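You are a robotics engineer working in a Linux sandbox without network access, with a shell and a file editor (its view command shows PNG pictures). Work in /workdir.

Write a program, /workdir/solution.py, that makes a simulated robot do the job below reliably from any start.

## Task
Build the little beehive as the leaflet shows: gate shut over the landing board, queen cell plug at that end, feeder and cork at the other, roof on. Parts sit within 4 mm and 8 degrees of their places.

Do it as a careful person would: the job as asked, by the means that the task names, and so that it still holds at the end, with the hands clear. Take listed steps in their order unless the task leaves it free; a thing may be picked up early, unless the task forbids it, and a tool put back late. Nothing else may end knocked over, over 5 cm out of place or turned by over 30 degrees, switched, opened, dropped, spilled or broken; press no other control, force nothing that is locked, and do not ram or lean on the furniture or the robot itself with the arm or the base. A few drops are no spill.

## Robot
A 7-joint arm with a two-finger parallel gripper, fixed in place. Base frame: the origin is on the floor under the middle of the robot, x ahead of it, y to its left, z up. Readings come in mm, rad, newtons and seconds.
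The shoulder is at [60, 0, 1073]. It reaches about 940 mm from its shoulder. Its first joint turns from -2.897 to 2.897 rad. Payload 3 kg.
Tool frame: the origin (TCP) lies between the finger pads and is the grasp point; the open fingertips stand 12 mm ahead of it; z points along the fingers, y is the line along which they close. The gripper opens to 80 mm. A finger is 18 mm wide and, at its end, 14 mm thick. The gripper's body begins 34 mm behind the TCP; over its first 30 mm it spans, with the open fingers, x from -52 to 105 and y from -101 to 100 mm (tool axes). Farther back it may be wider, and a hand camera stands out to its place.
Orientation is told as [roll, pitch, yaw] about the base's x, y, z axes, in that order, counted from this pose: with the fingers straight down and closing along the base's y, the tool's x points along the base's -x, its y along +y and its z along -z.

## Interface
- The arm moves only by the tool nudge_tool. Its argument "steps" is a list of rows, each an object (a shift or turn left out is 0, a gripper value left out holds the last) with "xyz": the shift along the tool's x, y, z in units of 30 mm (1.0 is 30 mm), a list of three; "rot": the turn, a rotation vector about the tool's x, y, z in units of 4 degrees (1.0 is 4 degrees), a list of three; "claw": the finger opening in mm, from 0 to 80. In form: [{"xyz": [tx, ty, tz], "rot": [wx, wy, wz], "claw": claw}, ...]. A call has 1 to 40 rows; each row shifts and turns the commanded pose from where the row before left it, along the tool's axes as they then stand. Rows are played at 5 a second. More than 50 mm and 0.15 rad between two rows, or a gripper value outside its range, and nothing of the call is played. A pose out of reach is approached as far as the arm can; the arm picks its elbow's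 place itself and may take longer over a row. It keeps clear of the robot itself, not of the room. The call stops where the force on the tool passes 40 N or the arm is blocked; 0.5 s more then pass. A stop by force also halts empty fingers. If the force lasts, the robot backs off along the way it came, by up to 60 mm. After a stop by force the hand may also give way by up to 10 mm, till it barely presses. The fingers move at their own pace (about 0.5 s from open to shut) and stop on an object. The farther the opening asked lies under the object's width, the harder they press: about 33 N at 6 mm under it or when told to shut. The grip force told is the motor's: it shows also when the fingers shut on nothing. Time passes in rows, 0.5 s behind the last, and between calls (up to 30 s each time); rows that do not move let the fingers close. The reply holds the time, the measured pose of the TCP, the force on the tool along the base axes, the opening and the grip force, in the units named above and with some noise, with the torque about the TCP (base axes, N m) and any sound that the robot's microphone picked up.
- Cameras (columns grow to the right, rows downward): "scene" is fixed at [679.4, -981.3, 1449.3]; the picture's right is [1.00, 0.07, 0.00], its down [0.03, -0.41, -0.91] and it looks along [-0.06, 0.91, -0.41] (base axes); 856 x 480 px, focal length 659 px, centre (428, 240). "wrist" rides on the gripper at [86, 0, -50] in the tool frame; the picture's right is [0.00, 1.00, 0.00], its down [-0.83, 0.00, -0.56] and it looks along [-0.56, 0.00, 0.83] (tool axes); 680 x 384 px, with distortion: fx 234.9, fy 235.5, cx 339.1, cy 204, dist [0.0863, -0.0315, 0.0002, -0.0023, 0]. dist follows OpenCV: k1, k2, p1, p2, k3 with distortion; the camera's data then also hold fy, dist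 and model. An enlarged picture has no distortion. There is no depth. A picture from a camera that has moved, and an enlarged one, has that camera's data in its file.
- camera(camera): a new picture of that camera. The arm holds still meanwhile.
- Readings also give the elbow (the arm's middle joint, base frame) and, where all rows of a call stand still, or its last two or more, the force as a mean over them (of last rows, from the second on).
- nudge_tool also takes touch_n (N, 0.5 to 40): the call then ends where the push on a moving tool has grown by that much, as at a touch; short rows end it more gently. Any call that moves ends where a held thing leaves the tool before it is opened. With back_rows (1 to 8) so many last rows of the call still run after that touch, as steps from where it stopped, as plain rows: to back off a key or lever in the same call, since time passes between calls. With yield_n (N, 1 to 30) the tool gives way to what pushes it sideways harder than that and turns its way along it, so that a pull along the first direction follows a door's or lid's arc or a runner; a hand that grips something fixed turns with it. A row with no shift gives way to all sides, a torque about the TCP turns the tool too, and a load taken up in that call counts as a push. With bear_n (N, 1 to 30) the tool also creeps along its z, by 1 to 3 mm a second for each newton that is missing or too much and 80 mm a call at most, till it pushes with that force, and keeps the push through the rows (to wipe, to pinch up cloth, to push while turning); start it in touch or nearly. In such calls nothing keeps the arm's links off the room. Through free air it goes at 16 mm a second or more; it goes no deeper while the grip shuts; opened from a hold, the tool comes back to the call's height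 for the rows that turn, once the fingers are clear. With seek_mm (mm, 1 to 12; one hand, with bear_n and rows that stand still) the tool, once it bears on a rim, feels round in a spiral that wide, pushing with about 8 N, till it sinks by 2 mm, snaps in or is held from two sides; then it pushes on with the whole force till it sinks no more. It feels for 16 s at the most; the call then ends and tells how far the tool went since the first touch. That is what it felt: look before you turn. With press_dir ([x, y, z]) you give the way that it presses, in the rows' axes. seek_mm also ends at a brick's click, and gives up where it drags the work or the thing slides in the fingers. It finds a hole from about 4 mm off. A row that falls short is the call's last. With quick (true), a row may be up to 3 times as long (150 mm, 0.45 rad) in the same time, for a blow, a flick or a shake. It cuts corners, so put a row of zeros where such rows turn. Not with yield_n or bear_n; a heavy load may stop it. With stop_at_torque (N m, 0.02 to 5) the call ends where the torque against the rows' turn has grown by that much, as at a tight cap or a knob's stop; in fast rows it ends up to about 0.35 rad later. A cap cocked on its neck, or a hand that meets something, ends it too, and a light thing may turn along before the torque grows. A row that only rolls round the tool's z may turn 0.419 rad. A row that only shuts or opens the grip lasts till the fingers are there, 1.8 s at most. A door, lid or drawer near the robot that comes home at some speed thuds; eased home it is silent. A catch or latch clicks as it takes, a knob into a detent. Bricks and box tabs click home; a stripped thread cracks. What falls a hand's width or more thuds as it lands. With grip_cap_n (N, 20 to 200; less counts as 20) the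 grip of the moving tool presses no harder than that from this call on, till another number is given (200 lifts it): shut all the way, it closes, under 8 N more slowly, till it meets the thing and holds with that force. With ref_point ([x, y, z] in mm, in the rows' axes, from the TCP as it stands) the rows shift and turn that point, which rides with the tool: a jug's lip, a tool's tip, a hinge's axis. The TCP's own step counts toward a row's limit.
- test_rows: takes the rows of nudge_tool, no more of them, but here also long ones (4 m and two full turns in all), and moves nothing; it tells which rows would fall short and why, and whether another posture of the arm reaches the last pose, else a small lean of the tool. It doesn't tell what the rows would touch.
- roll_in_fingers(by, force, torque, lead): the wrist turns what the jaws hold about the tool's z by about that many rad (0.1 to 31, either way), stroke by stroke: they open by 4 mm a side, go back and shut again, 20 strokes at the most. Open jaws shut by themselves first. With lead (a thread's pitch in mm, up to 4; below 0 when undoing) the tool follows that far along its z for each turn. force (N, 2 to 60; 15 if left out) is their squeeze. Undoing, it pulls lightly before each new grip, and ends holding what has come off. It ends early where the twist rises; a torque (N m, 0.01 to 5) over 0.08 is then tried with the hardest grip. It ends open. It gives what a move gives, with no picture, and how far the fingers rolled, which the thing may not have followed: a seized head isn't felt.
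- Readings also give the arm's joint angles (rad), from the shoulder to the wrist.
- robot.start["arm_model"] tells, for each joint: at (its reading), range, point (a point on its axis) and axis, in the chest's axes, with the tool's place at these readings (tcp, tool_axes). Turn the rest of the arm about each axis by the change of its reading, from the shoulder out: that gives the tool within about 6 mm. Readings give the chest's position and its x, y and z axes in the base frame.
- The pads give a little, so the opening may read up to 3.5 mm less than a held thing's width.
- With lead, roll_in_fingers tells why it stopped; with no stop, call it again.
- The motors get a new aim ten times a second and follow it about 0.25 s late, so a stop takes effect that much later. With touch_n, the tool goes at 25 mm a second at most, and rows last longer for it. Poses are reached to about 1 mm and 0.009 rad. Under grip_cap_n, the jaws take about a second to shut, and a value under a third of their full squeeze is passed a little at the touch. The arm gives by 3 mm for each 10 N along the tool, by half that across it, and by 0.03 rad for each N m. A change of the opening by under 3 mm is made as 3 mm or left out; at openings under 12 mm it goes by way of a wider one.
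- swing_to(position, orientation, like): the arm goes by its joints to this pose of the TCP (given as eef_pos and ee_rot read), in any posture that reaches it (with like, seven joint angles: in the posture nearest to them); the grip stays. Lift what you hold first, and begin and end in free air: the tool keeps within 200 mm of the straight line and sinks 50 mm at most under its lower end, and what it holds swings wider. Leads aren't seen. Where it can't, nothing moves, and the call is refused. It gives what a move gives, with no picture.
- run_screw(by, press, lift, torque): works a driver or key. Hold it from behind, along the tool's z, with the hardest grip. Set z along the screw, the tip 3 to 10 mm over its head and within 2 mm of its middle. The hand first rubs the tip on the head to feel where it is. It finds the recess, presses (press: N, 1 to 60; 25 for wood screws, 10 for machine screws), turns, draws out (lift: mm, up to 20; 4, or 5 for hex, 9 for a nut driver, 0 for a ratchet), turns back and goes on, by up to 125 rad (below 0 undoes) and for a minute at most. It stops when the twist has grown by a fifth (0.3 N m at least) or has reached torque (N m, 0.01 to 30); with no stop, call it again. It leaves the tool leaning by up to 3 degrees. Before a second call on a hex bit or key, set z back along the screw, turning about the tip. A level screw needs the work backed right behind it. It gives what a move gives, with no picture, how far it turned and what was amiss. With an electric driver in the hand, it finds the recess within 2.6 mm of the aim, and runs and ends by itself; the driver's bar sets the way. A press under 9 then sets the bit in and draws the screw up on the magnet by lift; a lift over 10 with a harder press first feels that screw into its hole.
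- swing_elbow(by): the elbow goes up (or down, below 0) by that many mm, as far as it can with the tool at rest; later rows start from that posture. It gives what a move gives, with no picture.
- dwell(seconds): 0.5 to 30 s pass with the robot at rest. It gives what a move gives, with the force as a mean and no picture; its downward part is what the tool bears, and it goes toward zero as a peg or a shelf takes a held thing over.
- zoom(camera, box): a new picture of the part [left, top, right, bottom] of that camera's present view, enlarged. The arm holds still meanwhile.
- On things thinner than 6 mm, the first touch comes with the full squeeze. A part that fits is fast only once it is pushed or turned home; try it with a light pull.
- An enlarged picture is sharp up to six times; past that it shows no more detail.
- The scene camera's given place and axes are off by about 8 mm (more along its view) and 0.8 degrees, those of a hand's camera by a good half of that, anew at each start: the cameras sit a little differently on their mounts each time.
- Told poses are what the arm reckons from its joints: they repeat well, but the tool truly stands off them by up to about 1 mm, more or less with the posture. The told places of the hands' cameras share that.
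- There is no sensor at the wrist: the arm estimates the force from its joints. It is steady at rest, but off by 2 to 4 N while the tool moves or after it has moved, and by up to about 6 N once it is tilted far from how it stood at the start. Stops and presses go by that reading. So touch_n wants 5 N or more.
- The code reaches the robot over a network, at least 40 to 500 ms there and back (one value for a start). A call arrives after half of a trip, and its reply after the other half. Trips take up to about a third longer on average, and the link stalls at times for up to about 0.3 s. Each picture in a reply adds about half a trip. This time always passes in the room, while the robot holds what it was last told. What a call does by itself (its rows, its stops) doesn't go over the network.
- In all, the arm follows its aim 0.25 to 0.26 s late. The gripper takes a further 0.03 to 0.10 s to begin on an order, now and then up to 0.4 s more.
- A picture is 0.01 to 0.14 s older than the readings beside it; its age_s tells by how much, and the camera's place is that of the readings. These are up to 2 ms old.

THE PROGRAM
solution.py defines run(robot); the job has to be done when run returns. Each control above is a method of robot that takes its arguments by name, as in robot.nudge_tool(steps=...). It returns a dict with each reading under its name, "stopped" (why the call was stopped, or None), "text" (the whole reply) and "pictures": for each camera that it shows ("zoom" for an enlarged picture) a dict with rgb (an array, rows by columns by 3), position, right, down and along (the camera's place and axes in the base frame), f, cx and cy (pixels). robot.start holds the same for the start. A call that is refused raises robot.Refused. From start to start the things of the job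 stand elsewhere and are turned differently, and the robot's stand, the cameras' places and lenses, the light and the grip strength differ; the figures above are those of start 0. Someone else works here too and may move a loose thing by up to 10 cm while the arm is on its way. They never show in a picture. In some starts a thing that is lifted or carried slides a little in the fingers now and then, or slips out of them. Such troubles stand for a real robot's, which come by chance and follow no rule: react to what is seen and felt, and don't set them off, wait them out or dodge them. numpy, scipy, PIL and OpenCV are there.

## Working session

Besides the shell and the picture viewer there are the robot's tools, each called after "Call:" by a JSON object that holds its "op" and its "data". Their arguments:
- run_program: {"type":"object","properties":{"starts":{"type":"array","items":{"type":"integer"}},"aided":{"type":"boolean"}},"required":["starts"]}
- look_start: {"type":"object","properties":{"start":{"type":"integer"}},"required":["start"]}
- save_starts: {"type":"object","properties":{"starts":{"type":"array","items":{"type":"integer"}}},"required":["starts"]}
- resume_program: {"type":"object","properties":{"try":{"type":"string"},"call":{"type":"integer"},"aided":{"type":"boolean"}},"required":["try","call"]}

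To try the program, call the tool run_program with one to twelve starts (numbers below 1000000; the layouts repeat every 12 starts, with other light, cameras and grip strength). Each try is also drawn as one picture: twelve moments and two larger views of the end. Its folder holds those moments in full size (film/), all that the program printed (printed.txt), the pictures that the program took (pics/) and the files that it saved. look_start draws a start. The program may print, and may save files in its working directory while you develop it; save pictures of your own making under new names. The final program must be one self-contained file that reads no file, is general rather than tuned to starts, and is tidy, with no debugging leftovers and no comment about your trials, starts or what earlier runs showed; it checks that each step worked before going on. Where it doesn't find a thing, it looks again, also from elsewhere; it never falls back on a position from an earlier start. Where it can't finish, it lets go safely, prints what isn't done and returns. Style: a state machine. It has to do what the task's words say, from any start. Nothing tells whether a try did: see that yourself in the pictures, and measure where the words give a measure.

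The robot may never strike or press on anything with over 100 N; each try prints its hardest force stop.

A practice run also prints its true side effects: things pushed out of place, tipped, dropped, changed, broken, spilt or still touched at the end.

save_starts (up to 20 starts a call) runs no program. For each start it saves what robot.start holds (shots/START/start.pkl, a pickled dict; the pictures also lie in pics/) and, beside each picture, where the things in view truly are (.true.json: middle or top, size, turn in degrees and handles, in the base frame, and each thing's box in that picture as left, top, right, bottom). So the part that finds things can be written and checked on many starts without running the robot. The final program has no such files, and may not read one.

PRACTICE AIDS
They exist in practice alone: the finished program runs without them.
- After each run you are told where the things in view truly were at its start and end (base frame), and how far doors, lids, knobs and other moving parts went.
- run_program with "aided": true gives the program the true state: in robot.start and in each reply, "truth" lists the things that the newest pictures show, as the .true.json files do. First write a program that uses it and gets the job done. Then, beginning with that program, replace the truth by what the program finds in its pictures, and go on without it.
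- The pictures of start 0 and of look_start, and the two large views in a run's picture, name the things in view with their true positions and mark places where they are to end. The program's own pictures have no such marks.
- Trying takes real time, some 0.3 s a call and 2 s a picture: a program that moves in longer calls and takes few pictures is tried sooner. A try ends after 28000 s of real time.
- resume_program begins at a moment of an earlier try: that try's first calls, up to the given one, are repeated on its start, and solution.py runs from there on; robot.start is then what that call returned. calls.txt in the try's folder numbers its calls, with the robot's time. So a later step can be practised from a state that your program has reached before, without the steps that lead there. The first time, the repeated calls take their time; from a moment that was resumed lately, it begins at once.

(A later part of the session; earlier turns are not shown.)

```bash
cd /workdir; cat src/60_scene.py
```

```text
# ---------------------------------------------------------------- the scene

SHOULDER_OVER_FOOT = 333.0
CRUISE = POST_TOP + 24
FOUND = 0.6
FENCE = 165.0
NEAR_RING = [(bearing, 450, 400, 0.26) for bearing in (-36, -12, 12, 32)]
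FAR_RING = [(bearing, 640, 320, 0.17) for bearing in (38, 19, 0, -20, -40)]
INVENTORY = ({"roof": 1, "side": 2, "blue": 1, "entrance": 1, "frame": 3, "feeder": 1},
             {"wall rack": 1, "frame rack": 1, "cover": 2, "block": 1},
             {"stand": 1, "gate": 1, "plug": 1, "cork": 1})


class Scene:
    """What is known of the table and the things on it, and the safe ways for the hand among them."""

    def __init__(self, robot):
        self.arm = Arm(robot)
        self.camera = Camera(robot, self.arm)
        self.bodies, self.outposts, self.ground = [], [], None
        self.table = self.arm.shoulder[2] - SHOULDER_OVER_FOOT
        picture = robot.start["pictures"]["scene"]
        eye, along = np.array(picture["position"]), np.array(picture["along"])
        self.bearing = heading(eye + along * (self.table + 120 - eye[2]) / along[2] - self.arm.shoulder)

    def every(self, kind):
        return [body for body in self.bodies if body.kind == kind]

    def one(self, kind):
        return next(iter(self.every(kind)), None)

    @property
    def load(self):
        return next((body for body in self.bodies if body.held), None)

    def besides(self, *bodies):
        return [body for body in self.bodies if body not in bodies]

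    def rested(self, body):
        """The body's pose, set right down on the table if it nearly rests there."""
        for rest in RESTS[body.kind]:
            upward = body.pose[:3, :3] @ rest[2, :3]
            rise = self.table + apply(rest, body.shape.middle)[2] - body.middle[2]
            if angle_between(upward, UP) < 6 and abs(rise) < 5:
                return raised(body.pivot @ twist([0, 0, 0, *np.cross(upward, UP)]) @ inv(body.pivot) @ body.pose, rise)
        return body.pose

    # -- room to move

    def room_for(self, shape, pose, ignore=(), limit=25.0):
        """How far a shape at this pose is from the things on the table."""
        for body in self.besides(self.load, *ignore):
            limit = separation(shape, pose, body.shape, body.pose, limit)
        return limit

    def room_for_forearm(self, tool, ignore=(), limit=25.0):
        """How far the forearm is from the table and the things on it."""
        links = self.arm.links(tool)
        limit = min(limit, links[:, 2].min() - LINK_RADIUS - self.table)
        for body in self.besides(self.load, *ignore):
            if np.linalg.norm(links - body.middle, axis=1).min() < body.shape.radius + LINK_RADIUS + limit:
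                points = apply(body.pose, body.shape.cloud[::3])
                limit = min(limit, np.linalg.norm(points[:, None] - links, axis=2).min() - LINK_RADIUS)
        return limit

    def carried(self, tool):
        """The shapes that move with the tool, each with its pose."""
        load = [(self.load.shape, tool @ self.load.pose)] if self.load else []
        return [(hand_shape(round(self.arm.gap)), tool)] + load

    def lowest(self, tool):
        return min(apply(pose, shape.points)[:, 2].min() for shape, pose in self.carried(tool)) - self.table

    def room_at(self, tool, limit=25.0):
        """The room round the arm with the hand as it is now, and round its load."""
        limit = self.room_for_forearm(tool, limit=min(limit, self.lowest(tool)))
        for shape, pose in self.carried(tool):
            limit = self.room_for(shape, pose, limit=limit)
        return limit

    def lifted(self, tool, height):
        """The pose above this one where nothing of hand and load hangs lower than the height."""
        return raised(tool, max(0, height - self.lowest(tool)))

    def way_to(self, goal, start):
        """The poses of a free way: direct if that is clear, else over the top of things."""
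        direct = self.arm.arc(start, goal)
        if goal[2, 2] < -0.93 or apart(start, goal)[0] < 100:
            if all(self.room_at(pose, 13) > 12 for pose in divide(start, direct, 25, 12)):
                return direct
        for extra, inward in itertools.product((0, 50, 120), (0, 70, 150)):
            first, last = (self.arm.within_reach(self.lifted(pose, CRUISE + extra), 4) for pose in (start, goal))
            between = [self.arm.within_reach(self.arm.from_polar(self.arm.polar(pose) - (0, inward, 0, 0, 0, 0)), 4)
                       for pose in (first, last)]
            way = [first, between[0], *self.arm.arc(*between), last]
            if all(self.room_at(pose, 13) > 12 for pose in divide(first, way, 30, 15)):
                return way + [goal]
        raise Setback("there is no free way for the hand")

    def travel(self, goal):
        """Takes the hand to the pose; a leaning hand comes down only once the elbow is up."""
        way = self.way_to(goal, self.arm.aim)
        for leg in (way[:-1], way[-1:]) if goal[2, 2] > -0.93 and len(way) > 1 else (way,):
            self.arm.go(*leg, speed=170 if self.load else 230, rest=1)
            self.arm.raise_elbow()

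    # -- looking

    def fenced(self, tool):
        """Whether the hand keeps near the kit, and so off the room's walls."""
        outline = cv2.convexHull(np.float32([self.arm.shoulder[:2], *self.outposts]))
        return not self.outposts or all(cv2.pointPolygonTest(outline, (x, y), True) > -FENCE
                                        for x, y, _ in apply(tool, hand_shape(80).points[::25]))

    def viewpoint(self, point, roll, distance, lean=16):
        """A free pose from which the camera has the point in the middle of its view."""
        for share, extra in itertools.product((1, 0.5, 0), range(0, 300, 30)):
            facing = turn("z", heading(point - self.arm.shoulder) + share * roll) @ turn("y", lean) @ DOWN
            eye = point - (distance + extra) * (facing @ self.camera.seat)[:3, 2]
            pose = self.arm.within_reach(shift(*eye) @ facing @ shift(*-self.camera.seat[:3, 3]), 20)
            if self.room_at(pose) > 20 and self.fenced(pose):
                return pose
        raise Setback("there is no room to look from")

    def shoot(self, *bodies, margin=15):
        """A picture of the bodies and the margin round them."""
        corners = np.array(list(itertools.product(SIGNS, repeat=3)))
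        return self.camera.shoot(np.vstack([
            apply(self.arm.aim @ body.pose if body.held else body.pose,
                  body.shape.middle + corners * (body.shape.high - body.shape.middle + margin)) for body in bodies]))

    def views_of(self, body, rolls, distance, margin=15, lean=16):
        """Pictures of the body from several sides."""
        views = []
        for roll in rolls:
            self.travel(self.viewpoint(body.middle, roll, distance, lean))
            views.append(self.shoot(body, margin=margin))
        return views

    def sweep(self, stations=NEAR_RING + FAR_RING, turned=0):
        """Pictures of the whole table."""
        views = []
        for bearing, radius, height, lean in stations:
            pose = self.arm.from_polar([self.bearing + bearing + turned, radius, self.table + height, 0, lean, 0])
            self.arm.go(self.lifted(self.arm.aim, 300), *self.arm.arc(self.lifted(self.arm.aim, 300), pose), speed=240, rest=1)
            self.arm.raise_elbow()
            views.append(self.camera.shoot())
        return views

    def chart(self, views, known, table=None):
        middle = self.arm.from_polar([self.bearing, 660, 0, 0, 0, 0])[:3, 3]
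        return Chart(views, known, middle, 520, table or self.table)

    def learn_table_tone(self, views):
        spots = np.array([self.arm.from_polar([self.bearing + bearing, radius, self.table, 0, 0, 0])[:3, 3]
                          for bearing in range(-30, 31, 3) for radius in range(520, 860, 30)])
        tones = [tone(view.sample(view.project(spots)[0][None])[0])[view.shows(spots, [])] for view in views]
        self.camera.table_tone = np.median(np.concatenate(tones), axis=0)

    def find_hive(self, views):
        """Looks for the hive's floor, first level with the arm's foot and then at other heights."""
        for height in self.table + np.array([0, -30, 30, -60, 60]):
            for pose in self.chart(views, [], height).candidates("hive", 0, 2):
                hive = Body("hive", pose)
                best = best_views(hive, views, [], 1)
                fit(hive, best, [], spread(5, 5, 7, 0.5, 0.5, 2))
                if merit_of(hive, best, []) > 0.7:
                    hive.pose = levelled(hive.pose)
                    return hive
        raise Setback("the hive's floor is not in sight")

    def calibrate(self, hive, views):
        """Finds how the camera sits on the hand, from the hive as it shows from several sides."""
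        sightings, points = [], hive.shape.points[::100]
        for view in views:
            seen = Body("hive", hive.pose)
            if view.shows(apply(seen.pose, points), []).mean() > 0.7:
                if fit(seen, [view], [], spread(6, 6, 8, 0.5, 0.5, 1)) > 0.55:
                    sightings.append((view.told, apply(inv(view.pose) @ seen.pose, points)))

        def misfit(x):
            true = apply(hive.pose @ twist([*x[6:9], 0, 0, x[9]]), points)
            return np.concatenate([(apply(told @ twist(x[:6]), local) - true).ravel() for told, local in sightings]
                                  + [x[:6] / spread(10, 10, 10, 1, 1, 1)])

        if len(sightings) < 4:
            raise Setback("the hive's floor does not show well enough")
        x = least_squares(misfit, np.zeros(10), loss="soft_l1").x
        self.camera.error, hive.pose = twist(x[:6]), hive.pose @ twist([*x[6:9], 0, 0, x[9]])
        for _ in range(2):
            settle({hive: spread(2, 2, 2, 0.01, 0.01, 1)}, views, self.bodies, spread(2, 2, 2, 0.3, 0.3, 0.3))
        self.table = hive.pose[2, 3]

    def refind(self, body, margin=130):
        """Looks for a body round where it was last seen, and then on the whole table."""
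        self.bodies = self.besides(body)
        try:
            for wide in (False, True):
                self.arm.fingers(80)
                known = self.besides(*self.every("block"), *self.every("stand"))
                if wide:
                    chart = self.chart(self.sweep(turned=-6), known)
                else:
                    chart = Chart(self.views_of(body, (-55, 0, 55), 300, margin), known, body.middle, margin + 110, self.table)
                for merit, found in search(body.kind, chart, self.bodies):
                    if merit > FOUND:
                        body.put(found.pose)
                        if body.kind == "entrance":
                            face_rails(body, chart.views, self.bodies)
                        return
        finally:
            self.bodies.append(body)
        raise Setback(f"the {body.kind} is not in sight")

    def missing(self, group):
        return {kind: count - len(self.every(kind)) for kind, count in group.items() if count > len(self.every(kind))}

    def take_stock(self, views, around=None):
        """Searches the views for everything that is not known yet, big things first."""
        for group in filter(self.missing, INVENTORY):
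            chart = Chart(views, self.bodies, around.middle, 240, self.table) if around else self.chart(views, self.bodies)
            for kind, count in self.missing(group).items():
                for merit, body in search(kind, chart, self.bodies, count):
                    log("  found", kind, round(merit, 2), body.middle.round())
                    if merit > FOUND:
                        self.enter(body, views)

    def look_closer(self):
        """Searches for what is still missing in closer pictures round the things that are known."""
        for body in [body for kind in ("block", "gate", "cover", "blue") for body in self.every(kind)]:
            if any(map(self.missing, INVENTORY)):
                self.take_stock(self.views_of(body, (-60, 0, 60), 260, 130), body)

    def enter(self, body, views):
        if body.kind == "entrance":
            face_rails(body, views, self.bodies)
        self.bodies.append(body)

    def depth_in_kit(self, point):
        """How far the point is inside the area that the kit first took up, where there is sure to be table."""
        return cv2.pointPolygonTest(self.ground, (point[0], point[1]), True)

    def free_spots(self, near, radius):
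        """Places among the kit with this much bare table round them, the nearest first."""
        grid = np.array([(*near[:2] + step, self.table + 5) for step in
                         np.mgrid[-420:421:20, -420:421:20].reshape(2, -1).T])
        grid = grid[[self.depth_in_kit(spot) > 0 for spot in grid]]
        room = np.full(len(grid), 999.0)
        for body in self.besides(self.load):
            footprint = apply(body.pose, body.shape.cloud[::4])[:, :2]
            room = np.minimum(room, np.linalg.norm(grid[:, None, :2] - footprint, axis=2).min(1))
        spots = []
        for k in np.argsort(np.linalg.norm(grid - near, axis=1) - 3 * np.minimum(room, 2 * radius)):
            if room[k] > radius and all(np.linalg.norm(grid[k] - spot) > 35 for spot in spots):
                spots.append(grid[k] - 5 * UP)
        return spots

    def touch_table(self):
        """The table's true height, felt with the fingertips on the hive's nearest post."""
        tops = apply(self.one("hive").pose, [(69 * a, 77 * b, POST_TOP + FINGERTIP) for a in SIGNS for b in SIGNS])
        top = min(tops, key=lambda point: np.linalg.norm(point - self.arm.shoulder))
        pose = shift(*top) @ turn("z", heading(top - self.arm.shoulder)) @ DOWN
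        self.arm.fingers(0)
        self.travel(raised(pose, 45))
        self.arm.go(raised(pose, 10), speed=100, rest=1)
        touched = not self.arm.feel(raised(pose, -8), 5, 8)
        height = self.arm.pose[2, 3] - top[2]
        self.arm.go(raised(pose, 45))
        return self.table + height if touched else self.table

    def survey(self):
        """Finds the table and the kit, and calibrates the camera on the way."""
        self.arm.fingers(80)
        views = self.sweep(NEAR_RING)
        self.learn_table_tone(views)
        hive = self.find_hive(views)
        self.bodies, self.table, self.bearing = [hive], hive.pose[2, 3], heading(hive.middle - self.arm.shoulder)
        views += self.sweep(FAR_RING)
        self.learn_table_tone(views)
        self.bodies += [body for merit, body in search("leaflet", self.chart(views, [hive]), [hive], 3)
                        if merit > FOUND and self.room_for(body.shape, body.pose) > 10][:1]
        views += self.views_of(hive, (-85, 0, 85, 170), 300, lean=20)
        self.calibrate(hive, views)
        for leaflet in self.every("leaflet"):
            fit(leaflet, views, self.bodies, spread(4, 4, 2, 1, 1, 1))
        self.take_stock(views)
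        self.outposts = [body.middle[:2] for body in self.bodies if body.kind not in ("leaflet", "gate", "plug")]
        self.look_closer()
        feet = np.vstack([apply(body.pose, body.shape.points) for body in self.bodies if body.kind not in ("gate", "plug")])
        self.ground = cv2.convexHull(np.float32(feet[feet[:, 2] < self.table + 6, :2]))
        table = self.touch_table()
        log("  table", self.table, table, [(b.kind, b.middle.round()) for b in self.bodies])
        standing = [body for body in self.bodies if body.kind in ("hive", "roof", "cover", "block")]
        for body in self.bodies:
            body.pose = raised(body.pose, table - self.table)
        self.camera.error = shift(z=(self.table - table) * 0.83) @ shift(y=(table - self.table) * 0.56) @ self.camera.error
        self.table = table
        for body in standing:
            body.pose = levelled(raised(body.pose, table - body.pose[2, 3]))
        for _ in range(2):
            settle({body: spread(2, 2, 0.03, 0.01, 0.01, 1) for body in standing}, views, self.bodies,
                   spread(2, 2, 2, 0.3, 0.3, 0.3))
        for body in self.bodies:
            if body.kind in ("feeder", "gate", *SMALL, *RACKS):
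                body.pose = self.rested(body)
                settle({body: on_table(2, 2)}, views, self.bodies)
        return views
```

```bash
cd /workdir; cat src/70_plan.py
```

```text
# ---------------------------------------------------------------- grips and places


@dataclasses.dataclass(eq=False)
class Hold:
    """A way to grip a part: the tool's pose in the part's frame, before and after the fingers shut."""
    pose: np.ndarray
    width: float
    opening: float
    cost: float = 0.0
    approach: np.ndarray = None

    def __post_init__(self):
        if self.approach is None:
            self.approach = self.pose


def pinches(point, width, opening, yaws=(0, 180), tilt=0, cost=0.0):
    """Grips from above that close along y, or along x for a yaw of 90; the hand leans by the tilt."""
    lean = turn("z", yaws[0]) @ turn("y", tilt) @ turn("z", -yaws[0])
    return [Hold(shift(*point) @ lean @ turn("z", yaw) @ DOWN, width, opening, cost) for yaw in yaws]


def lowest_corner(tilt):
    """How far the fingers' lowest corner lies from the TCP when the hand leans: towards the lean, and down."""
    sin, cos = np.sin(np.radians(abs(tilt))), np.cos(np.radians(tilt))
    return 9 * cos - FINGERTIP * sin, FINGERTIP * cos + 9 * sin


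def top_holds(top, depth, width, opening, tilts=(0, -15, 15, -30, 30), offsets=(0,)):
    """Grips on the top edge of an upright part, whose lowest corner is the depth below it."""
    holds = []
    for tilt, offset in itertools.product(tilts, offsets):
        point = offset, 0, top - depth + lowest_corner(tilt)[1]
        holds += pinches(point, width, opening, tilt=tilt, cost=abs(tilt) / 8 + abs(offset) / 12)
    return holds


def tipping_holds():
    """Grips for a feeder beyond upright reach: the far finger tips it into the leaning hand."""
    holds = []
    for hold, side, (tip, lean) in itertools.product(top_holds(83.8, 22, 20, 80, (0, -15, 15), (0, -30, 30)), SIGNS,
                                                     ((8, 10), (13, 18), (14, 23), (14, 28))):
        tipped = shift(y=9.7 * side) @ turn("x", -tip * side) @ shift(y=-9.7 * side) @ shift(*hold.pose[:3, 3])
        approach = tipped @ turn("x", (tip - lean) * side) @ shift(*-hold.pose[:3, 3]) @ hold.pose
        holds.append(Hold(hold.pose, 20, 80, hold.cost + 4 + lean / 4, approach))
    return holds


def gate_holds():
    """Grips on the knob; across the top, clear of the wall behind the rails; and lower down, for moving it aside."""
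    holds = pinches((0, -7.5, 93.5), 20, 36, cost=6)
    for tilt, point in ((0, (-13.2, 88)), (9, (-13.2, 89)), (-15, (-13.5, 88)), (-30, (-15, 87)), (-45, (-19.5, 79)),
                        (-55, (-19.5, 79))):
        holds += pinches((0, *point), 16, 34, ACROSS, tilt, abs(tilt) / 15)
    for tilt in (32, 39, 46, 51):
        ahead, depth = lowest_corner(tilt)
        holds += pinches((0, -3 - ahead, 83 - 5.5 / np.tan(np.radians(tilt)) + depth), 36, 52, ACROSS, tilt)
    for along, lean in itertools.product((68, 45, 20), (-30, -15, 0, 15, 30, 45)):
        lift = max(2, (1.8 + lowest_corner(lean)[1] - apply(STANCES["gate"], [0, 0, along])[2]) / STANCES["gate"][2, 1])
        holds += pinches((0, lift, along), 36, 52, ACROSS, 77.5 + lean, 1 + lift / 5)
    return holds


ACROSS, ALL_ROUND = (90, 270), tuple(range(0, 360, 30))


def peg_holds(width):
    """Grips on a peg's head: from above as it stands; aslant as it lies, to stand it up; or just to move it aside."""
    holds = pinches((0, 0, 14.5), width, width + 14, ALL_ROUND)
    holds += [hold for tilt in (41, 47, 53) for hold in pinches((0, 6.8, 14), width, width + 14, ACROSS, tilt)]
    for skew, lean in itertools.product((0, -14, 14, -28, 28), (0, 20, 40)):
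        ahead, depth = lowest_corner(lean)
        lying = turn("x", -90) @ shift(y=-7) @ turn("z", skew)
        holds += [Hold(lying @ hold.pose, width + abs(skew) / 12, width + 16, 3 + abs(skew) / 7 + lean / 20)
                  for hold in pinches((0, -ahead if lean else 0, depth - 8), width, width, ACROSS, lean)]
    return holds


HOLDS = {
    "side": top_holds(99.8, 14, 11, 30),
    "entrance": top_holds(127.9, 28, 11, 30),
    "blue": top_holds(127.9, 28, 11, 30),
    "gate": gate_holds(),
    "frame": top_holds(83.8, 12, 14, 30),
    "feeder": top_holds(83.8, 13, 20, 40, offsets=(0, -25, 25)) + tipping_holds(),
    "cover": top_holds(15.8, 10.8, 57, 73, (0, -15, 15), (0, -25, 25, -45, 45)),
    "plug": peg_holds(20) + [Hold(turn("x", -90) @ hold.pose, 42, 56, 8) for hold in pinches((0, 7, 4.5), 42, 56)],
    "cork": peg_holds(21),
    "roof": top_holds(52, 20.5, 16, 40, (0, -12, 12)),
}
SHELVES = [("cover", (0, 0, 16), (80, 100)), *[("roof", (0, 54 * a, 28), (65, 90, 115)) for a in SIGNS],
           *[("roof", (64 * a, 0, 28), (0,)) for a in SIGNS]]
SYMMETRY = {"entrance": (0,), "gate": (0,), "plug": ALL_ROUND, "cork": ALL_ROUND}


@dataclasses.dataclass(eq=False)
class Berth:
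    """Where a part is let go: a pose on its anchor, or in the room if there is none.

    The part is lined up by sight at each of the stops, which are heights over that pose, to within the
    tolerance.  It then goes down until it rests, or is let go there in the air if it is to drop.
    Above the last stop it may come in at a slant along its y axis, until its foot leans on the anchor.
    """
    anchor: Body
    place: np.ndarray
    stops: tuple
    tolerance: tuple = (0.45, 0.45)
    drop: bool = False
    opening: float = 10.0
    room: float = 1.5
    force: float = 6.0
    slant: float = 0.0
    price: float = 0.0

    @property
    def pose(self):
        return self.anchor.pose @ self.place if self.anchor else self.place

    def over(self, height):
        return raised(self.pose, height) @ shift(y=self.slant * max(0, height - self.stops[-1]))

    def turns(self, yaws):
        return [dataclasses.replace(self, place=self.place @ turn("z", yaw)) for yaw in yaws]


def standoff(tool, distance=70):
    """A pose on the hand's way down to the tool pose."""
    return shift(*distance * unit(UP - tool[:3, 2])) @ tool


class Planner:
    """Chooses grips that suit both where a part is and where it is to go."""

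    def __init__(self, scene):
        self.scene, self.arm = scene, scene.arm
        self.uneven = []

    def strain(self, tool):
        """How awkward the pose is for the arm; infinite if it is out of reach."""
        spare, cramp, roll = self.arm.leeway(tool)
        if spare < 4 or cramp < 0 or roll < 4 or tool[2, 2] > -0.4:
            return np.inf
        return 12 / spare + 15 / (cramp + 4) + 15 / roll + (angle_between(tool[:3, 2], -UP) / 45) ** 2

    def pick_cost(self, part, pose, hold):
        tool = pose @ hold.approach
        cost = self.strain(tool) + hold.cost
        if cost == np.inf or self.strain(standoff(tool)) == np.inf:
            return np.inf
        hand = hand_shape(round(hold.opening))
        if apply(tool, hand.points)[:, 2].min() < self.scene.table + 0.8:
            return np.inf
        room = 25
        for distance in (0, 15, 40, 70):
            room = self.scene.room_for(hand, standoff(tool, distance), [part], room)
            if room < 2 or separation(hand, standoff(tool, distance), part.shape, pose, 2) < 1:
                return np.inf
        return cost + 8 / room if self.scene.room_for_forearm(tool, [part]) > 5 else np.inf

    def place_cost(self, part, berth, hold):
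        tool = berth.pose @ hold.pose
        cost = self.strain(tool) + self.strain(raised(tool, berth.stops[0]))
        if cost == np.inf:
            return np.inf
        hand = hand_shape(round(hold.width + berth.opening))
        if apply(tool, hand.points)[:, 2].min() < self.scene.table + 0.8:
            return np.inf
        room = self.scene.room_for(hand, tool, [part])
        if room < berth.room or self.scene.room_for_forearm(tool, [part]) < 5:
            return np.inf
        return cost + 8 / max(room, 3) + berth.price

    def playable(self, pick, place):
        """Whether the robot itself agrees that it can make the moves."""
        way = [self.arm.aim]
        for tool in (pick, place):
            high = self.arm.within_reach(raised(tool, 120), 6)
            way += self.arm.arc(way[-1], high) + [tool, high]
        return self.arm.can_follow(way[1:])

    def stages(self, part):
        """Free places where the part can be set down to be gripped anew: on the table, or on a loose flat part."""
        scene = self.scene
        stance = shift(*-apply(STANCES[part.kind], part.shape.middle)[:2]) @ STANCES[part.kind]
        near = (self.arm.aim @ part.pose if part.held else part.pose)[:3, 3]
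        places = [shift(*spot) @ turn("z", yaw) for spot in scene.free_spots(near, 26) for yaw in range(0, 360, 30)]
        if part.kind == "gate":
            places = [body.pose @ shift(*spot) @ turn("z", yaw + 180 * half) for kind, spot, yaws in SHELVES
                      for body in scene.every(kind) for yaw in yaws for half in (0, 1)] + places
        for place in places:
            if any(apart(place, spot)[0] < 90 for spot in self.uneven):
                continue
            if self.arm.polar(place)[1] < 790 and scene.room_for(part.shape, raised(place @ stance, 10), [part], 9) > 7:
                yield Berth(None, place @ stance, (25,), tolerance=(1.5, 1.5), opening=14, room=1.2, force=5)

    def direct(self, part, picks, berths):
        """The ways from the picks straight to the berths, the best first."""
        ways = [(cost + self.place_cost(part, berth, hold), hold, berth) for hold, cost in picks for berth in berths]
        return sorted((way for way in ways if way[0] < np.inf), key=lambda way: way[0])

    def staged(self, part, picks, berths):
        """The ways from the picks to stages from where the berths can be served, the best first."""
        onward = {}
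        for cost, hold, _ in self.direct(part, [(hold, 0) for hold in HOLDS[part.kind] if hold.approach is hold.pose], berths):
            onward.setdefault(hold, cost)
        ways = []
        for stage in self.stages(part):
            rest = min([cost + self.pick_cost(part, stage.pose, hold) for hold, cost in onward.items()] + [np.inf])
            if rest < np.inf:
                ways += [(cost + rest, hold, stage) for cost, hold, _ in self.direct(part, picks[:12], [stage])[:1]]
            if len(ways) >= 12:
                break
        return sorted(ways, key=lambda way: way[0])

    def route(self, part, berths, may_stage=True):
        """The grip and the berth or stage for the part's next move, or None."""
        picks = [(hold, self.pick_cost(part, part.pose, hold)) for hold in HOLDS[part.kind]]
        picks = sorted((pick for pick in picks if pick[1] < np.inf), key=lambda pick: pick[1])
        upright = [pick for pick in picks if pick[0].approach is pick[0].pose]
        for choose, among in ((self.direct, upright), (self.staged, picks))[:1 + may_stage]:
            for _, hold, berth in choose(part, among, berths)[:6] if among else ():
                if self.playable(part.pose @ hold.approach, berth.pose @ hold.pose):
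                    return hold, berth
        return None

    def reroute(self, part, width, berths):
        """The berth or stage that suits the grip that the held part now has, or None."""
        picks = [(Hold(inv(part.pose), width, width), 0)]
        ways = self.direct(part, picks, berths) or self.staged(part, picks, berths)
        return ways[0][2] if ways else None

    def slides(self, part, berths, step=10.0):
        """First strokes of free ways over the table to where the part can be gripped, the best first; a peg rolls."""
        scene, axes = self.scene, step * levelled(part.pose)[:3, :2]
        holds = HOLDS[part.kind]
        if part.kind in ("roof", "cover"):
            holds = {hold for _, hold, _ in self.direct(part, [(hold, 0) for hold in holds], berths)}
        least_depth = min(scene.depth_in_kit(part.middle) - 1, -30)
        farthest = max(np.hypot(*(part.middle - self.arm.shoulder)[:2]) + 6, 740)

        @functools.lru_cache(None)
        def room(cell):
            middle = part.middle + axes @ cell
            if np.hypot(*(middle - self.arm.shoulder)[:2]) > farthest or scene.depth_in_kit(middle) < least_depth:
                return -np.inf
            return scene.room_for(part.shape, shift(*axes @ cell) @ part.pose, [part], 8)

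        def first_stroke(path):
            least = min(map(room, path)) - 1
            return axes @ next(cell for cell in path[::-1] if cell == path[1] or all(
                room(tuple(spot)) > least for spot in np.linspace((0, 0), cell, 12)))

        queue, seen, found = [(0.0, [(0, 0)])], set(), []
        while queue and queue[0][0] < min([450] + [25 * total for total, _ in found]):
            length, path = heapq.heappop(queue)
            if path[-1] in seen:
                continue
            seen.add(path[-1])
            cost = min([self.pick_cost(part, shift(*axes @ path[-1]) @ part.pose, hold) for hold in holds] + [np.inf])
            if cost < np.inf and length:
                found.append((cost + length / 25, path))
            for move in itertools.product((-1, 0, 1), (0,) if part.kind in PEGS else (-1, 0, 1)):
                cell = path[-1][0] + move[0], path[-1][1] + move[1]
                if cell not in seen and room(cell) > min(room((0, 0)), 0) - 1:
                    heapq.heappush(queue, (length + step * np.hypot(*move) + 3 * (8 - room(cell)), path + [cell]))
        return [first_stroke(path) for _, path in sorted(found)[:6]]

    def dragging(self, part, stroke):
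        """Where the shut fingertips are to press on the part's top, and how far to draw it from there, or None."""
        face = part.shape.solids[-1 if part.kind == "cover" else 0]
        upward = part.shape.normals @ part.pose[2, :3] > 0.9
        spots = apply(part.pose, part.shape.skin[upward & (face.distance(part.shape.skin) < 0.1)])
        middle, inward = spots.mean(0), unit((self.arm.shoulder - part.middle) * (1, 1, 0))
        if part.kind in PEGS:
            middle = apply(part.pose, 7 * UP) + 10 * UP - 6 * unit(stroke)
        spans = ((spots - middle) @ inward).max(), ((spots - middle) @ unit(stroke)).max()
        leans = [(lean, 0) for lean in range(0, 50, 5)] + list(itertools.product((15, 28), range(45, 360, 45)))
        options = []
        for ahead in (spans[0] - 50, spans[0] - 30) if part.kind == "roof" else (0,):
            point = middle + ahead * inward
            way = unit(stroke) * min(np.linalg.norm(stroke) * 1.15, max(32, 1.6 * (spans[1] - ahead)))
            for (lean, side), roll in itertools.product(leans, range(-90, 181, 15)):
                tool = turn("z", heading(-inward) + side) @ turn("y", -lean) @ turn("z", roll - side) @ DOWN
                tool = shift(*point - (FINGERTIP * tool[:3, 2] * (1, 1, 0))) @ tool
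                tool = raised(tool, point[2] - apply(tool, hand_shape(0).points)[:, 2].min())
                strain = max(self.strain(tool), self.strain(shift(*way) @ tool), self.strain(standoff(tool, 40)))
                options.append((strain + abs(roll) / 400 + lean / 15 + ahead / 40, tool, way))
        for strain, tool, way in sorted(options, key=lambda option: option[0]):
            if strain < np.inf and all(self.scene.room_for(hand_shape(0), pose, [part], 5) > 4
                                       for pose in (tool, shift(*way) @ tool, standoff(tool, 40))):
                return tool, way
        return None
```

```bash
cd /workdir; cat src/80_build.py; cat dev/devtail.py
```

```text
# ---------------------------------------------------------------- the leaflet's steps


@dataclasses.dataclass
class Step:
    """A part and its place: on the hive, between its side walls, or on an earlier step's part.

    Where the fingers have no room at that place, the part is let go a little aside.
    """
    name: str
    kind: str
    on: str
    place: np.ndarray
    berth: dict
    aside: np.ndarray = dataclasses.field(default_factory=shift)


WALL = dict(stops=(148, 132), tolerance=(0.55, 0.55))
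HUNG = dict(stops=(110, 15), opening=3.4, room=-1.5, force=5)
LOOSE = dict(tolerance=(0.7, 0.7), opening=4.4, room=-0.5, force=5)
PEG = dict(stops=(50, 14), tolerance=(0.25, 0.25), force=8)
STEPS = [
    Step("first side wall", "side", "hive", shift(66, 0, FLOOR_TOP) @ turn("z", 90), WALL),
    Step("second side wall", "side", "hive", shift(-66, 0, FLOOR_TOP) @ turn("z", 90), WALL),
    Step("entrance wall", "entrance", "hive", shift(0, -74, FLOOR_TOP), WALL),
    Step("blue wall", "blue", "hive", shift(0, 74, FLOOR_TOP), WALL),
    Step("gate", "gate", "entrance wall", shift(y=-8.65), dict(tolerance=(0.4, 1.2), drop=True, room=0.5, force=5, slant=-0.14),
         shift(0, -1.2, 85) @ turn("x", 3.7) @ shift(z=-85)),
    Step("first frame", "frame", "walls", shift(0, -45, 38), dict(LOOSE, stops=(100, 8)), shift(0, 14.5, 10)),
    Step("second frame", "frame", "walls", shift(0, -15, 38), HUNG),
    Step("third frame", "frame", "walls", shift(0, 15, 38), HUNG),
    Step("feeder", "feeder", "walls", shift(0, 45, 38), dict(LOOSE, stops=(95, 8), drop=True), shift(0, -11, 17.5)),
    Step("first cover", "cover", "walls", shift(0, -29.9, 116), dict(LOOSE, stops=(55, 8), drop=True), shift(0, 17, 4.5)),
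    Step("second cover", "cover", "walls", shift(0, 29.3, 116), dict(LOOSE, stops=(40, 8), drop=True),
         shift(0, 0.6, 23) @ turn("x", 14)),
    Step("queen cell plug", "plug", "first cover", shift(z=16), PEG),
    Step("cork", "cork", "second cover", shift(z=16), PEG),
    Step("roof", "roof", "hive", shift(z=128), dict(stops=(50,))),
]

# How parts are apt to come to rest short of their places.
HITCHES = {
    "gate": [shift(z=height) for height in (10, 20, 30, 40)],
    "first frame": [shift(0, 14.5, 10)],
    "feeder": [shift(0, -11, 10)],
    "first cover": [shift(y=17)],
    "second cover": [shift(0, y + 28 * side, 8) @ turn("x", -18 * side) @ shift(0, -28 * side, -8) for y, side in ((-4, 1), (3, -1))],
    "queen cell plug": [shift(z=height) for height in (4, 9)],
    "cork": [shift(z=height) for height in (4, 9)],
}

IN_HAND = spread(1.0, 0.35, 1.0, 0.35, 1.2, 0.35)
SLID_IN_HAND = spread(6, 0.4, 6, 0.4, 8, 0.4)
SEARCH_PATTERN = [(0, 0), (0.7, 0), (-0.7, 0), (0, 0.7), (0, -0.7), (1.3, 0), (-1.3, 0), (0, 1.3), (0, -1.3)]
MOST_SETBACKS = 8


def misplacement(body, pose, goal):
    """How far the body's middle is from where the goal has it, and by how many degrees it is turned."""
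    offset = apply(inv(goal) @ pose, body.shape.middle) - body.shape.middle
    if SYMMETRY.get(body.kind) is ALL_ROUND:
        return offset, angle_between(pose[:3, 2], goal[:3, 2])
    return offset, min(apart(pose, goal @ turn("z", yaw))[1] for yaw in SYMMETRY.get(body.kind, (0, 180)))


class Builder:
    """The state machine.  Each state is a method that returns the next one."""

    def __init__(self, robot):
        self.scene = Scene(robot)
        self.arm, self.planner = self.scene.arm, Planner(self.scene)
        self.built = {}
        self.step = self.part = self.hold = self.grip = self.berth = None
        self.hand_views = []
        self.setbacks = self.moves = 0

    def run(self, state=None):
        state = state or self.survey
        while state:
            try:
                log("STATE", state.__name__, self.step and self.step.name)
                state = state()
            except (Setback, self.arm.robot.Refused) as trouble:
                log("SETBACK", trouble)
                self.setbacks += 1
                self.trouble = str(trouble)
                state = None if state == self.give_up else self.recover if self.setbacks <= MOST_SETBACKS else self.give_up

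    # -- where things belong

    @property
    def hive(self):
        return self.scene.one("hive")

    def seat(self, step):
        """The body that the step's part goes onto, and the part's pose in that body's frame."""
        if step.on == "walls":
            first, second = (apply(inv(self.hive.pose) @ self.built[name].pose, 95 * UP)
                             for name in ("first side wall", "second side wall"))
            return self.hive, shift(*(first + second)[:2] / 2) @ turn("z", heading(first - second)) @ step.place
        return self.built.get(step.on, self.hive), step.place

    def berths(self):
        """Where the part may be let go.  The gate's foot is led along its wall into the rails, where it slides home."""
        step, part = self.step, self.part
        anchor, place = self.seat(step)
        upright = (part.pose[2, 2] > 0.9) if not part.held else (abs(part.pose[2, 2]) > 0.93)
        if part.kind == "gate":
            place = inv(self.hive.pose) @ anchor.pose @ place @ step.aside
            return [Berth(self.hive, raised(place, height), (135 - height, 61 - height), price=height, **step.berth)
                    for height in (45, 46.3, 47.5)]
        if part.kind in PEGS and not upright:
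            return Berth(anchor, raised(place, 4.5), (45, 24), (0.35, 0.35), drop=True, opening=6, room=1).turns(range(0, 360, 15))
        return Berth(anchor, place @ step.aside, **step.berth).turns(SYMMETRY.get(part.kind, (0, 180)))

    # -- states

    def survey(self):
        self.scene.survey()
        return self.choose

    def choose(self):
        """Takes the leaflet's next step and the nearest loose part for it."""
        checkpoint(self)
        self.step = next((step for step in STEPS if step.name not in self.built), None)
        self.part, self.setbacks, self.moves = None, 0, 0
        return self.locate if self.step else self.finish

    def locate(self):
        """Makes sure that a part for the step is known; one that may lie in many ways gets a close look."""
        scene, kind = self.scene, self.step.kind
        if self.part is None:
            loose = [body for body in scene.every(kind) if body not in self.built.values()]
            if not loose:
                self.arm.fingers(80)
                scene.take_stock(scene.sweep(turned=-6 if self.setbacks % 2 else 4))
                raise Setback(f"the {self.step.name} was not in sight")
            self.part = min(loose, key=self.effort)
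        if kind in ("gate", *PEGS):
            self.arm.fingers(80)
            views = scene.views_of(self.part, (-45, 45), 200, 35)
            self.sight(self.part, views)
        return self.plan

    def effort(self, body):
        """Orders loose parts of one kind: those that can be gripped as they lie first, then the nearer."""
        blocked = all(self.planner.pick_cost(body, body.pose, hold) == np.inf for hold in HOLDS[body.kind])
        return blocked, np.linalg.norm(body.middle - self.arm.shoulder)

    def plan(self):
        self.moves += 1
        if self.moves > 12:
            raise Setback(f"the {self.step.name} does not get to its place")
        route = self.planner.route(self.part, self.berths(), self.part.kind != "roof")
        if route:
            self.hold, self.berth = route
            log("  route hold", six(self.hold.approach), "tool polar", self.arm.polar(self.part.pose @ self.hold.approach),
                "berth", self.berth.anchor and self.berth.anchor.kind, self.arm.polar(self.berth.pose @ self.hold.pose))
            return self.grasp
        if self.part.kind in ("roof", "cover") or (self.part.kind in ("gate", *PEGS) and self.part.pose[2, 1] > 0.9):
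            return self.drag
        raise Setback(f"there is no grip on the {self.step.name}")

    def sight(self, body, views, distance=3, angle=3):
        """Fits a resting body to new pictures, as it rested before or as it may have tilted."""
        before, lean = body.pose, LEANS.get(body.kind, 0.1)
        if body.kind not in RACKED:
            body.put(self.scene.rested(body))
        fit_either(body, views, self.scene.bodies, spread(distance, distance, 0.4, *[min(lean, 0.7)] * 2, angle),
                   spread(distance, distance, 2.5, *[max(lean, 2)] * 2, angle), 0.18)
        merit = merit_of(body, views, self.scene.bodies)
        log("  sight", body.kind, round(merit, 2), six(inv(before) @ body.pose))
        overlay(views[-1], self.scene.bodies, "sight_" + body.kind)
        if merit < FOUND:
            body.put(before)
            raise Setback(f"the {body.kind} is not where it was")

    def grasp(self):
        """Looks at the part once more from just above it, grips it and lifts it."""
        scene, arm, part, hold = self.scene, self.arm, self.part, self.hold
        arm.fingers(hold.opening)
        scene.travel(standoff(part.pose @ hold.approach))
        for _ in range(3):
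            before = part.pose
            self.sight(part, [scene.shoot(part)])
            if max(apart(before, part.pose)) < 3:
                break
            if self.planner.pick_cost(part, part.pose, hold) == np.inf:
                return self.plan
            arm.go(standoff(part.pose @ hold.approach), rest=1)
        tool = part.pose @ hold.approach
        arm.go(standoff(tool, 28))
        if not arm.feel(tool, 8, 25):
            arm.move(standoff(tool))
            raise Setback(f"the fingers met something at the {self.step.name}")
        arm.fingers(0)
        log("  gap", arm.gap)
        if not -4.5 < arm.gap - hold.width < 2.5:
            arm.fingers(hold.opening)
            arm.move(standoff(tool))
            raise Setback(f"the fingers missed the {self.step.name}")
        self.hive.riders = [body for body in self.hive.riders if body is not part]
        self.grip = part.pose = inv(hold.pose)
        self.hand_views = []
        part.held = True
        arm.go(raised(tool, 35), speed=60)
        return self.carry

    def still_held(self):
        if self.arm.gap < self.hold.width - 6:
            self.part.pose, self.part.held = self.arm.pose @ self.part.pose, False
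            raise Setback(f"the {self.step.name} slipped out of the fingers")

    def tool_for(self, height, offset=(0, 0)):
        return self.berth.over(height) @ shift(*offset) @ inv(self.part.pose)

    def carry(self):
        self.still_held()
        self.scene.travel(self.tool_for(self.berth.stops[0]))
        return self.insert

    def sight_in_hand(self, view):
        """Fits the held part to the picture, as it was gripped or as it may have slid since."""
        part, bodies = self.part, self.scene.bodies
        part.pose = self.grip
        if fit_either(part, [view], bodies, IN_HAND, SLID_IN_HAND):
            log("  SLID")
            self.grip, self.hand_views = part.pose, []
        self.hand_views = self.hand_views[:2] + [view]
        settle({part: IN_HAND}, self.hand_views, bodies)
        return edge_share(part, [view], bodies)

    def line_up(self, height, offset):
        """Brings the held part over its berth, by pictures that show both."""
        scene, part, berth = self.scene, self.part, self.berth
        for share in (1, 0.8, 0.6, 0.6, 0.6):
            self.arm.go(blend(self.arm.aim, self.tool_for(height, offset), share), speed=90, rest=1)
            self.still_held()
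            if part.kind == "roof":
                return
            mouth = Body(part.kind, raised(berth.pose, berth.stops[-1] - 10))
            view = scene.shoot(part, mouth, margin=30)
            last = height == berth.stops[-1]
            merit = 0 if last and berth.slant else self.sight_in_hand(view)
            moved, seen = np.zeros(6), 0
            if berth.anchor:
                start = berth.anchor.pose
                seen = fit(berth.anchor, [view], scene.bodies, on_table(1.5, 0.7))
                moved = six(inv(start) @ berth.anchor.pose)
            error = inv(self.tool_for(height, offset) @ part.pose) @ view.tool @ part.pose
            points = part.shape.points[part.shape.points[:, 2] < part.shape.low[2] + 5] if berth.anchor else part.shape.points
            miss = abs(apply(error, points) - points)[:, :2].max(0)
            log("  line", round(height), "miss", miss, six(error), "merit %.2f" % merit, "grip", six(part.pose @ self.hold.pose), "anchor %.2f" % seen, moved[[0, 1, 5]])
            overlay(view, scene.bodies, "line_" + part.kind)
            if (miss < np.minimum(np.multiply(berth.tolerance, 1 if last else 4), 2)).all():
                return

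    def insert(self):
        """Lines the part up and feels its way down; where it catches, tries again a little to the side."""
        arm, berth = self.arm, self.berth
        for height in berth.stops[:-1]:
            self.line_up(height, (0, 0))
        for offset in SEARCH_PATTERN if berth.anchor else SEARCH_PATTERN[:1]:
            self.line_up(berth.stops[-1], offset)
            start = arm.aim
            end = raised(start, self.tool_for(0 if berth.drop else -3)[2, 3] - start[2, 3])
            for force in (berth.force, berth.force + 5):
                arm.feel(end, force, 25)
                self.still_held()
                height = arm.pose[2, 3] - self.tool_for(0)[2, 3]
                log("  down", offset, "height %.1f" % height, arm.force)
                if height < 2.5:
                    return self.release
                if height > berth.stops[-1] - 8:
                    break
            arm.go(start, speed=60)
        if not berth.anchor:
            self.planner.uneven.append(berth.pose)
        raise Setback(f"the {self.step.name} does not go in")

    def release(self):
        arm, part, berth = self.arm, self.part, self.berth
        arm.fingers(self.hold.width + berth.opening)
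        part.pose, part.held = berth.pose, False
        arm.go(raised(arm.aim, 25), speed=50)
        arm.go(self.arm.within_reach(raised(arm.aim, 45), 4), rest=1)
        return self.check if berth.anchor else self.locate

    def measure(self):
        """Looks at the part on the hive from two sides; tells how far it is from its place."""
        scene, part, hive = self.scene, self.part, self.hive
        self.arm.fingers(80)
        roll = self.arm.polar(self.arm.aim)[5]
        rolls = (np.clip(roll, -80, 170), np.clip(roll, -80, 170) + (75 if roll < 45 else -75))
        views = []
        for roll in rolls:
            scene.travel(scene.viewpoint(part.middle, roll, 220, 8))
            views.append(scene.shoot(part, hive if part.shape.radius > 40 else part, margin=10 if part.shape.radius > 40 else 60))
        anchor, place = self.seat(self.step)
        guesses = [part.pose] + [anchor.pose @ place @ hitch for hitch in (shift(), *HITCHES.get(self.step.name, ()))]
        part.pose = guesses[1]
        before = hive.pose
        seen = fit(hive, views, scene.bodies, on_table(2, 1))
        results = []
        for guess in guesses:
            part.pose = hive.pose @ inv(before) @ guess
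            fit_either(part, views, scene.bodies, spread(1.5, 1.5, 1.5, 0.3, 0.3, 1), spread(2, 2, 3, 3, 3, 2))
            results.append((merit_of(part, views, scene.bodies), part.pose))
        merit, part.pose = max(results, key=lambda result: result[0])
        anchor, place = self.seat(self.step)
        offset, angle = misplacement(part, part.pose, anchor.pose @ place)
        log("  measure hive %.2f" % seen, six(inv(before) @ hive.pose)[[0, 1, 5]], np.round([m for m, _ in results], 2), offset, round(angle, 1))
        for k, view in enumerate(views):
            overlay(view, scene.bodies, "check%d_%s" % (k, part.kind))
        if merit < 0.5:
            raise Setback(f"the {self.step.name} is not at its place")
        return offset, angle

    def check(self):
        """Accepts the step, or chooses how to set the part right."""
        offset, angle = self.measure()
        leeway = 1.4 if self.moves > 2 else 1
        if np.linalg.norm(offset) < 2.6 * leeway and angle < 4.5 * leeway:
            self.built[self.step.name] = self.part
            self.hive.riders.append(self.part)
            return self.choose
        self.moves += 1
        if self.moves > 12:
            raise Setback(f"the {self.step.name} does not get to its place")
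        if self.step.on == "walls" and np.linalg.norm(offset) < 30:
            return self.shove
        if np.linalg.norm(offset[:2]) < 4 and angle < 8 and self.part.kind in ("gate", *PEGS):
            return self.press
        return self.locate

    def shove(self):
        """Pushes a part along the side walls, with the sides of the open fingers, until it is home."""
        scene, arm, part = self.scene, self.arm, self.part
        anchor, place = self.seat(self.step)
        goal = anchor.pose @ place
        points = apply(inv(goal) @ part.pose, part.shape.cloud)
        way = -np.sign(apply(inv(goal) @ part.pose, part.shape.middle)[1])
        tips = (135.5 if self.step.name == "second cover" else 126) - place[2, 3]
        points = points[(points[:, 2] > tips) & (abs(points[:, 0]) < 45)]
        if not len(points):
            return self.locate
        start = (points[:, 1] * way).min() - 13
        end = (apply(np.eye(4), part.shape.points)[:, 1] * way).min() - 9 + 0.7
        tools = [[goal @ shift(0, y * way, tips + FINGERTIP) @ turn("z", yaw) @ DOWN for y in (start, end, end - 4)] for yaw in ACROSS]
        start, end, back = min(tools, key=lambda poses: self.planner.strain(poses[0]))
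        arm.fingers(44)
        scene.travel(raised(start, 50))
        scene.shoot(part)
        arm.go(raised(start, 22))
        if arm.feel(start, 6, 25):
            arm.feel(end, 10, 12)
            log("  shoved", arm.force, six(inv(end) @ arm.pose))
            arm.move(back, speed=30)
        arm.go(raised(arm.aim, 60))
        return self.check

    def press(self):
        """Presses a part home with the shut fingers."""
        scene, arm, part = self.scene, self.arm, self.part
        anchor, place = self.seat(self.step)
        point, end = (apply(pose, [0, -11 if part.kind == "gate" else 0, part.shape.high[2]]) for pose in (part.pose, anchor.pose @ place))
        yaws = ACROSS if part.kind == "gate" else ALL_ROUND
        tools = [shift(*point + FINGERTIP * UP) @ turn("z", heading(self.hive.pose[:3, 0]) + yaw) @ DOWN for yaw in yaws]
        tool = min(tools, key=lambda pose: self.planner.strain(pose) - scene.room_for(hand_shape(0), raised(pose, -8), [part]) / 5)
        arm.fingers(0)
        scene.travel(raised(tool, 45))
        arm.go(raised(tool, 6))
        arm.feel(raised(tool, end[2] - point[2] - 12), 10 if part.kind == "gate" else 25, 15)
        log("  pressed", arm.force, six(inv(tool) @ arm.pose))
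        arm.go(raised(tool, 60))
        return self.check

    def drag(self):
        """Draws a flat part that is out of reach, or too near to others, over the table by its top."""
        scene, arm, part = self.scene, self.arm, self.part
        choices = (self.planner.dragging(part, stroke) for stroke in self.planner.slides(part, self.berths()))
        tool, stroke = next(filter(None, choices), (None, None))
        if tool is None:
            raise Setback(f"there is no grip on the {self.step.name}")
        log("  drag", arm.polar(tool), stroke)
        arm.fingers(0)
        scene.travel(standoff(tool, 40))
        before = part.pose
        self.sight(part, [scene.shoot(part)])
        if max(apart(before, part.pose)) > 8:
            return self.plan
        arm.go(raised(tool, 8))
        arm.feel(raised(tool, -6), 5, 15)
        down = (inv(arm.aim)[:3, :3] @ -UP).tolist()
        arm.follow([arm.aim] * 4 + divide(arm.aim, [shift(*stroke) @ arm.aim], 6), bear_n=7 if part.kind in PEGS else 10, press_dir=down)
        arm.aim = arm.pose
        arm.move(raised(arm.aim, 20))
        arm.move(standoff(arm.aim, 50))
        start = part.pose
        part.pose = shift(*stroke * (0.5 if part.kind in PEGS else 0.85)) @ part.pose
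        arm.fingers(80)
        self.sight(part, scene.views_of(part, (0,), 240, 40), 10, 5)
        log("  dragged", (part.pose - start)[:3, 3], six(inv(start) @ part.pose)[3:])
        return self.plan

    def recover(self):
        """Gets the hand clear and finds the part anew."""
        scene, arm, part = self.scene, self.arm, self.part
        if scene.load:
            self.still_held()
            arm.move(scene.lifted(arm.aim, CRUISE), speed=60)
            self.berth = self.planner.reroute(part, self.hold.width, self.berths())
            if not self.berth:
                raise Setback(f"there is no place to set the {self.step.name} down")
            return self.carry
        arm.move(arm.within_reach(scene.lifted(arm.aim, CRUISE), 4), speed=100)
        if abs(arm.joints[2]) > 1:
            arm.move(scene.lifted(arm.aim, CRUISE + 170))
            arm.untwine()
        if not self.step:
            return self.survey
        if part:
            scene.refind(part)
            log("  refound", part.middle, part.pose[:3, 2])
        return self.locate

    def finish(self):
        self.arm.move(self.arm.within_reach(self.scene.lifted(self.arm.aim, CRUISE + 80)))
        print("The hive is built.")

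    def give_up(self):
        print("Not done:", ", ".join(step.name for step in STEPS if step.name not in self.built), "-", self.trouble)


def run(robot):
    Builder(robot).run()
# ---- dev instrumentation
import pickle as _pk, time as _time, os as _os
from PIL import Image as _Im
_LOG=open('log.txt','w');_T0=_time.time();_N=[0]
np.set_printoptions(precision=2,suppress=True,linewidth=200)
def log(*a):
    print('[%d %ds]'%(_N[0],_time.time()-_T0),*a,file=_LOG,flush=True)
class _Spy:
    def __init__(s,r): s.r=r;s.start=r.start;s.Refused=r.Refused;s.truth=r.start.get('truth')
    def __getattr__(s,n):
        f=getattr(s.r,n)
        def g(**k):
            _N[0]+=1;rep=f(**k)
            if rep.get('truth'): s.truth=rep['truth']
            if rep.get('stopped'): log('  stop:',rep['stopped'],np.round(rep['ft_force'],1))
            if n=='nudge_tool' and ('short' in rep['text'] or DEV.get('verbose')): log('  text:',rep['text'][:300].replace(chr(10),' | '))
            return rep
        return g
def six(T):
    u=untwist(T);return np.r_[u[:3],np.degrees(u[3:])]
def overlay(view,bodies,name,k=2):
    im=cv2.resize(np.clip(view.image,0,255).astype('u1'),None,fx=k,fy=k,interpolation=cv2.INTER_CUBIC)
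    for b in bodies:
        if b.kind in('rack',): continue
        for u in Outline(b,view,bodies).spots(): cv2.circle(im,(int((u[0]+.5)*k),int((u[1]+.5)*k)),1,(255,0,255) if b.held else (0,255,255),-1)
    _Im.fromarray(im).save('v%03d_%s.jpg'%(_N[0],name),quality=88)
def checkpoint(b):
    sc=b.scene;c=sc.camera;ix=sc.bodies.index
    _pk.dump(dict(bodies=[(x.kind,x.pose,[ix(r) for r in x.riders]) for x in sc.bodies],built={k:ix(v) for k,v in b.built.items()},table=sc.table,bearing=sc.bearing,outposts=sc.outposts,ground=sc.ground,
        error=c.error,seat=c.seat,tone=c.table_tone,lens={k:(v if k!='rgb' else np.zeros(v.shape,'u1')) for k,v in c.lens.items()},shoulder=b.arm.shoulder),open('ck%d.pkl'%(_N[0]+_BASE[0]),'wb'))
    log('CHECKPOINT',_N[0]+_BASE[0],len(b.built),'table %.1f'%sc.table)
_BASE=[0]
def restore(robot,path):
    d=_pk.load(open(path,'rb'));_BASE[0]=int(path.split('ck')[-1][:-4])
    rep=robot.dwell(seconds=.5);st=dict(robot.start);st.update(rep)
    st['pictures']=dict(wrist=d['lens'],scene=dict(position=[0,0,2000.],along=[.1,0,-1.]));st['arm_model']=dict(point=[d['shoulder']-st['chest position']]);robot.start=st
    b=Builder(robot);sc=b.scene;c=sc.camera
    sc.bodies=[Body(k if k!='rack' else 'cork',p if k!='rack' else shift(z=-999)) for k,p,_ in d['bodies']]
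    for x,(_,_,r) in zip(sc.bodies,d['bodies']): x.riders=[sc.bodies[i] for i in r]
    b.built={k:sc.bodies[i] for k,i in d['built'].items()};sc.table=d['table'];sc.bearing=d['bearing'];sc.outposts=d['outposts'];sc.ground=d.get('ground',cv2.convexHull(np.float32(sc.outposts)))
    sc.bodies=[x for x in sc.bodies if x.pose[2,3]>0]
    c.error,c.seat,c.table_tone=d['error'],d['seat'],d['tone'];c.seats=[0]*20
    return b
def run(robot):
    robot=_Spy(robot)
    global MOST_SETBACKS
    MOST_SETBACKS=DEV.get('setbacks',MOST_SETBACKS)
    if DEV.get('steps'): del STEPS[DEV['steps']:]
    if DEV.get('ck'): b=restore(robot,DEV['ck']);b.run(b.choose)
    else: Builder(robot).run()
```

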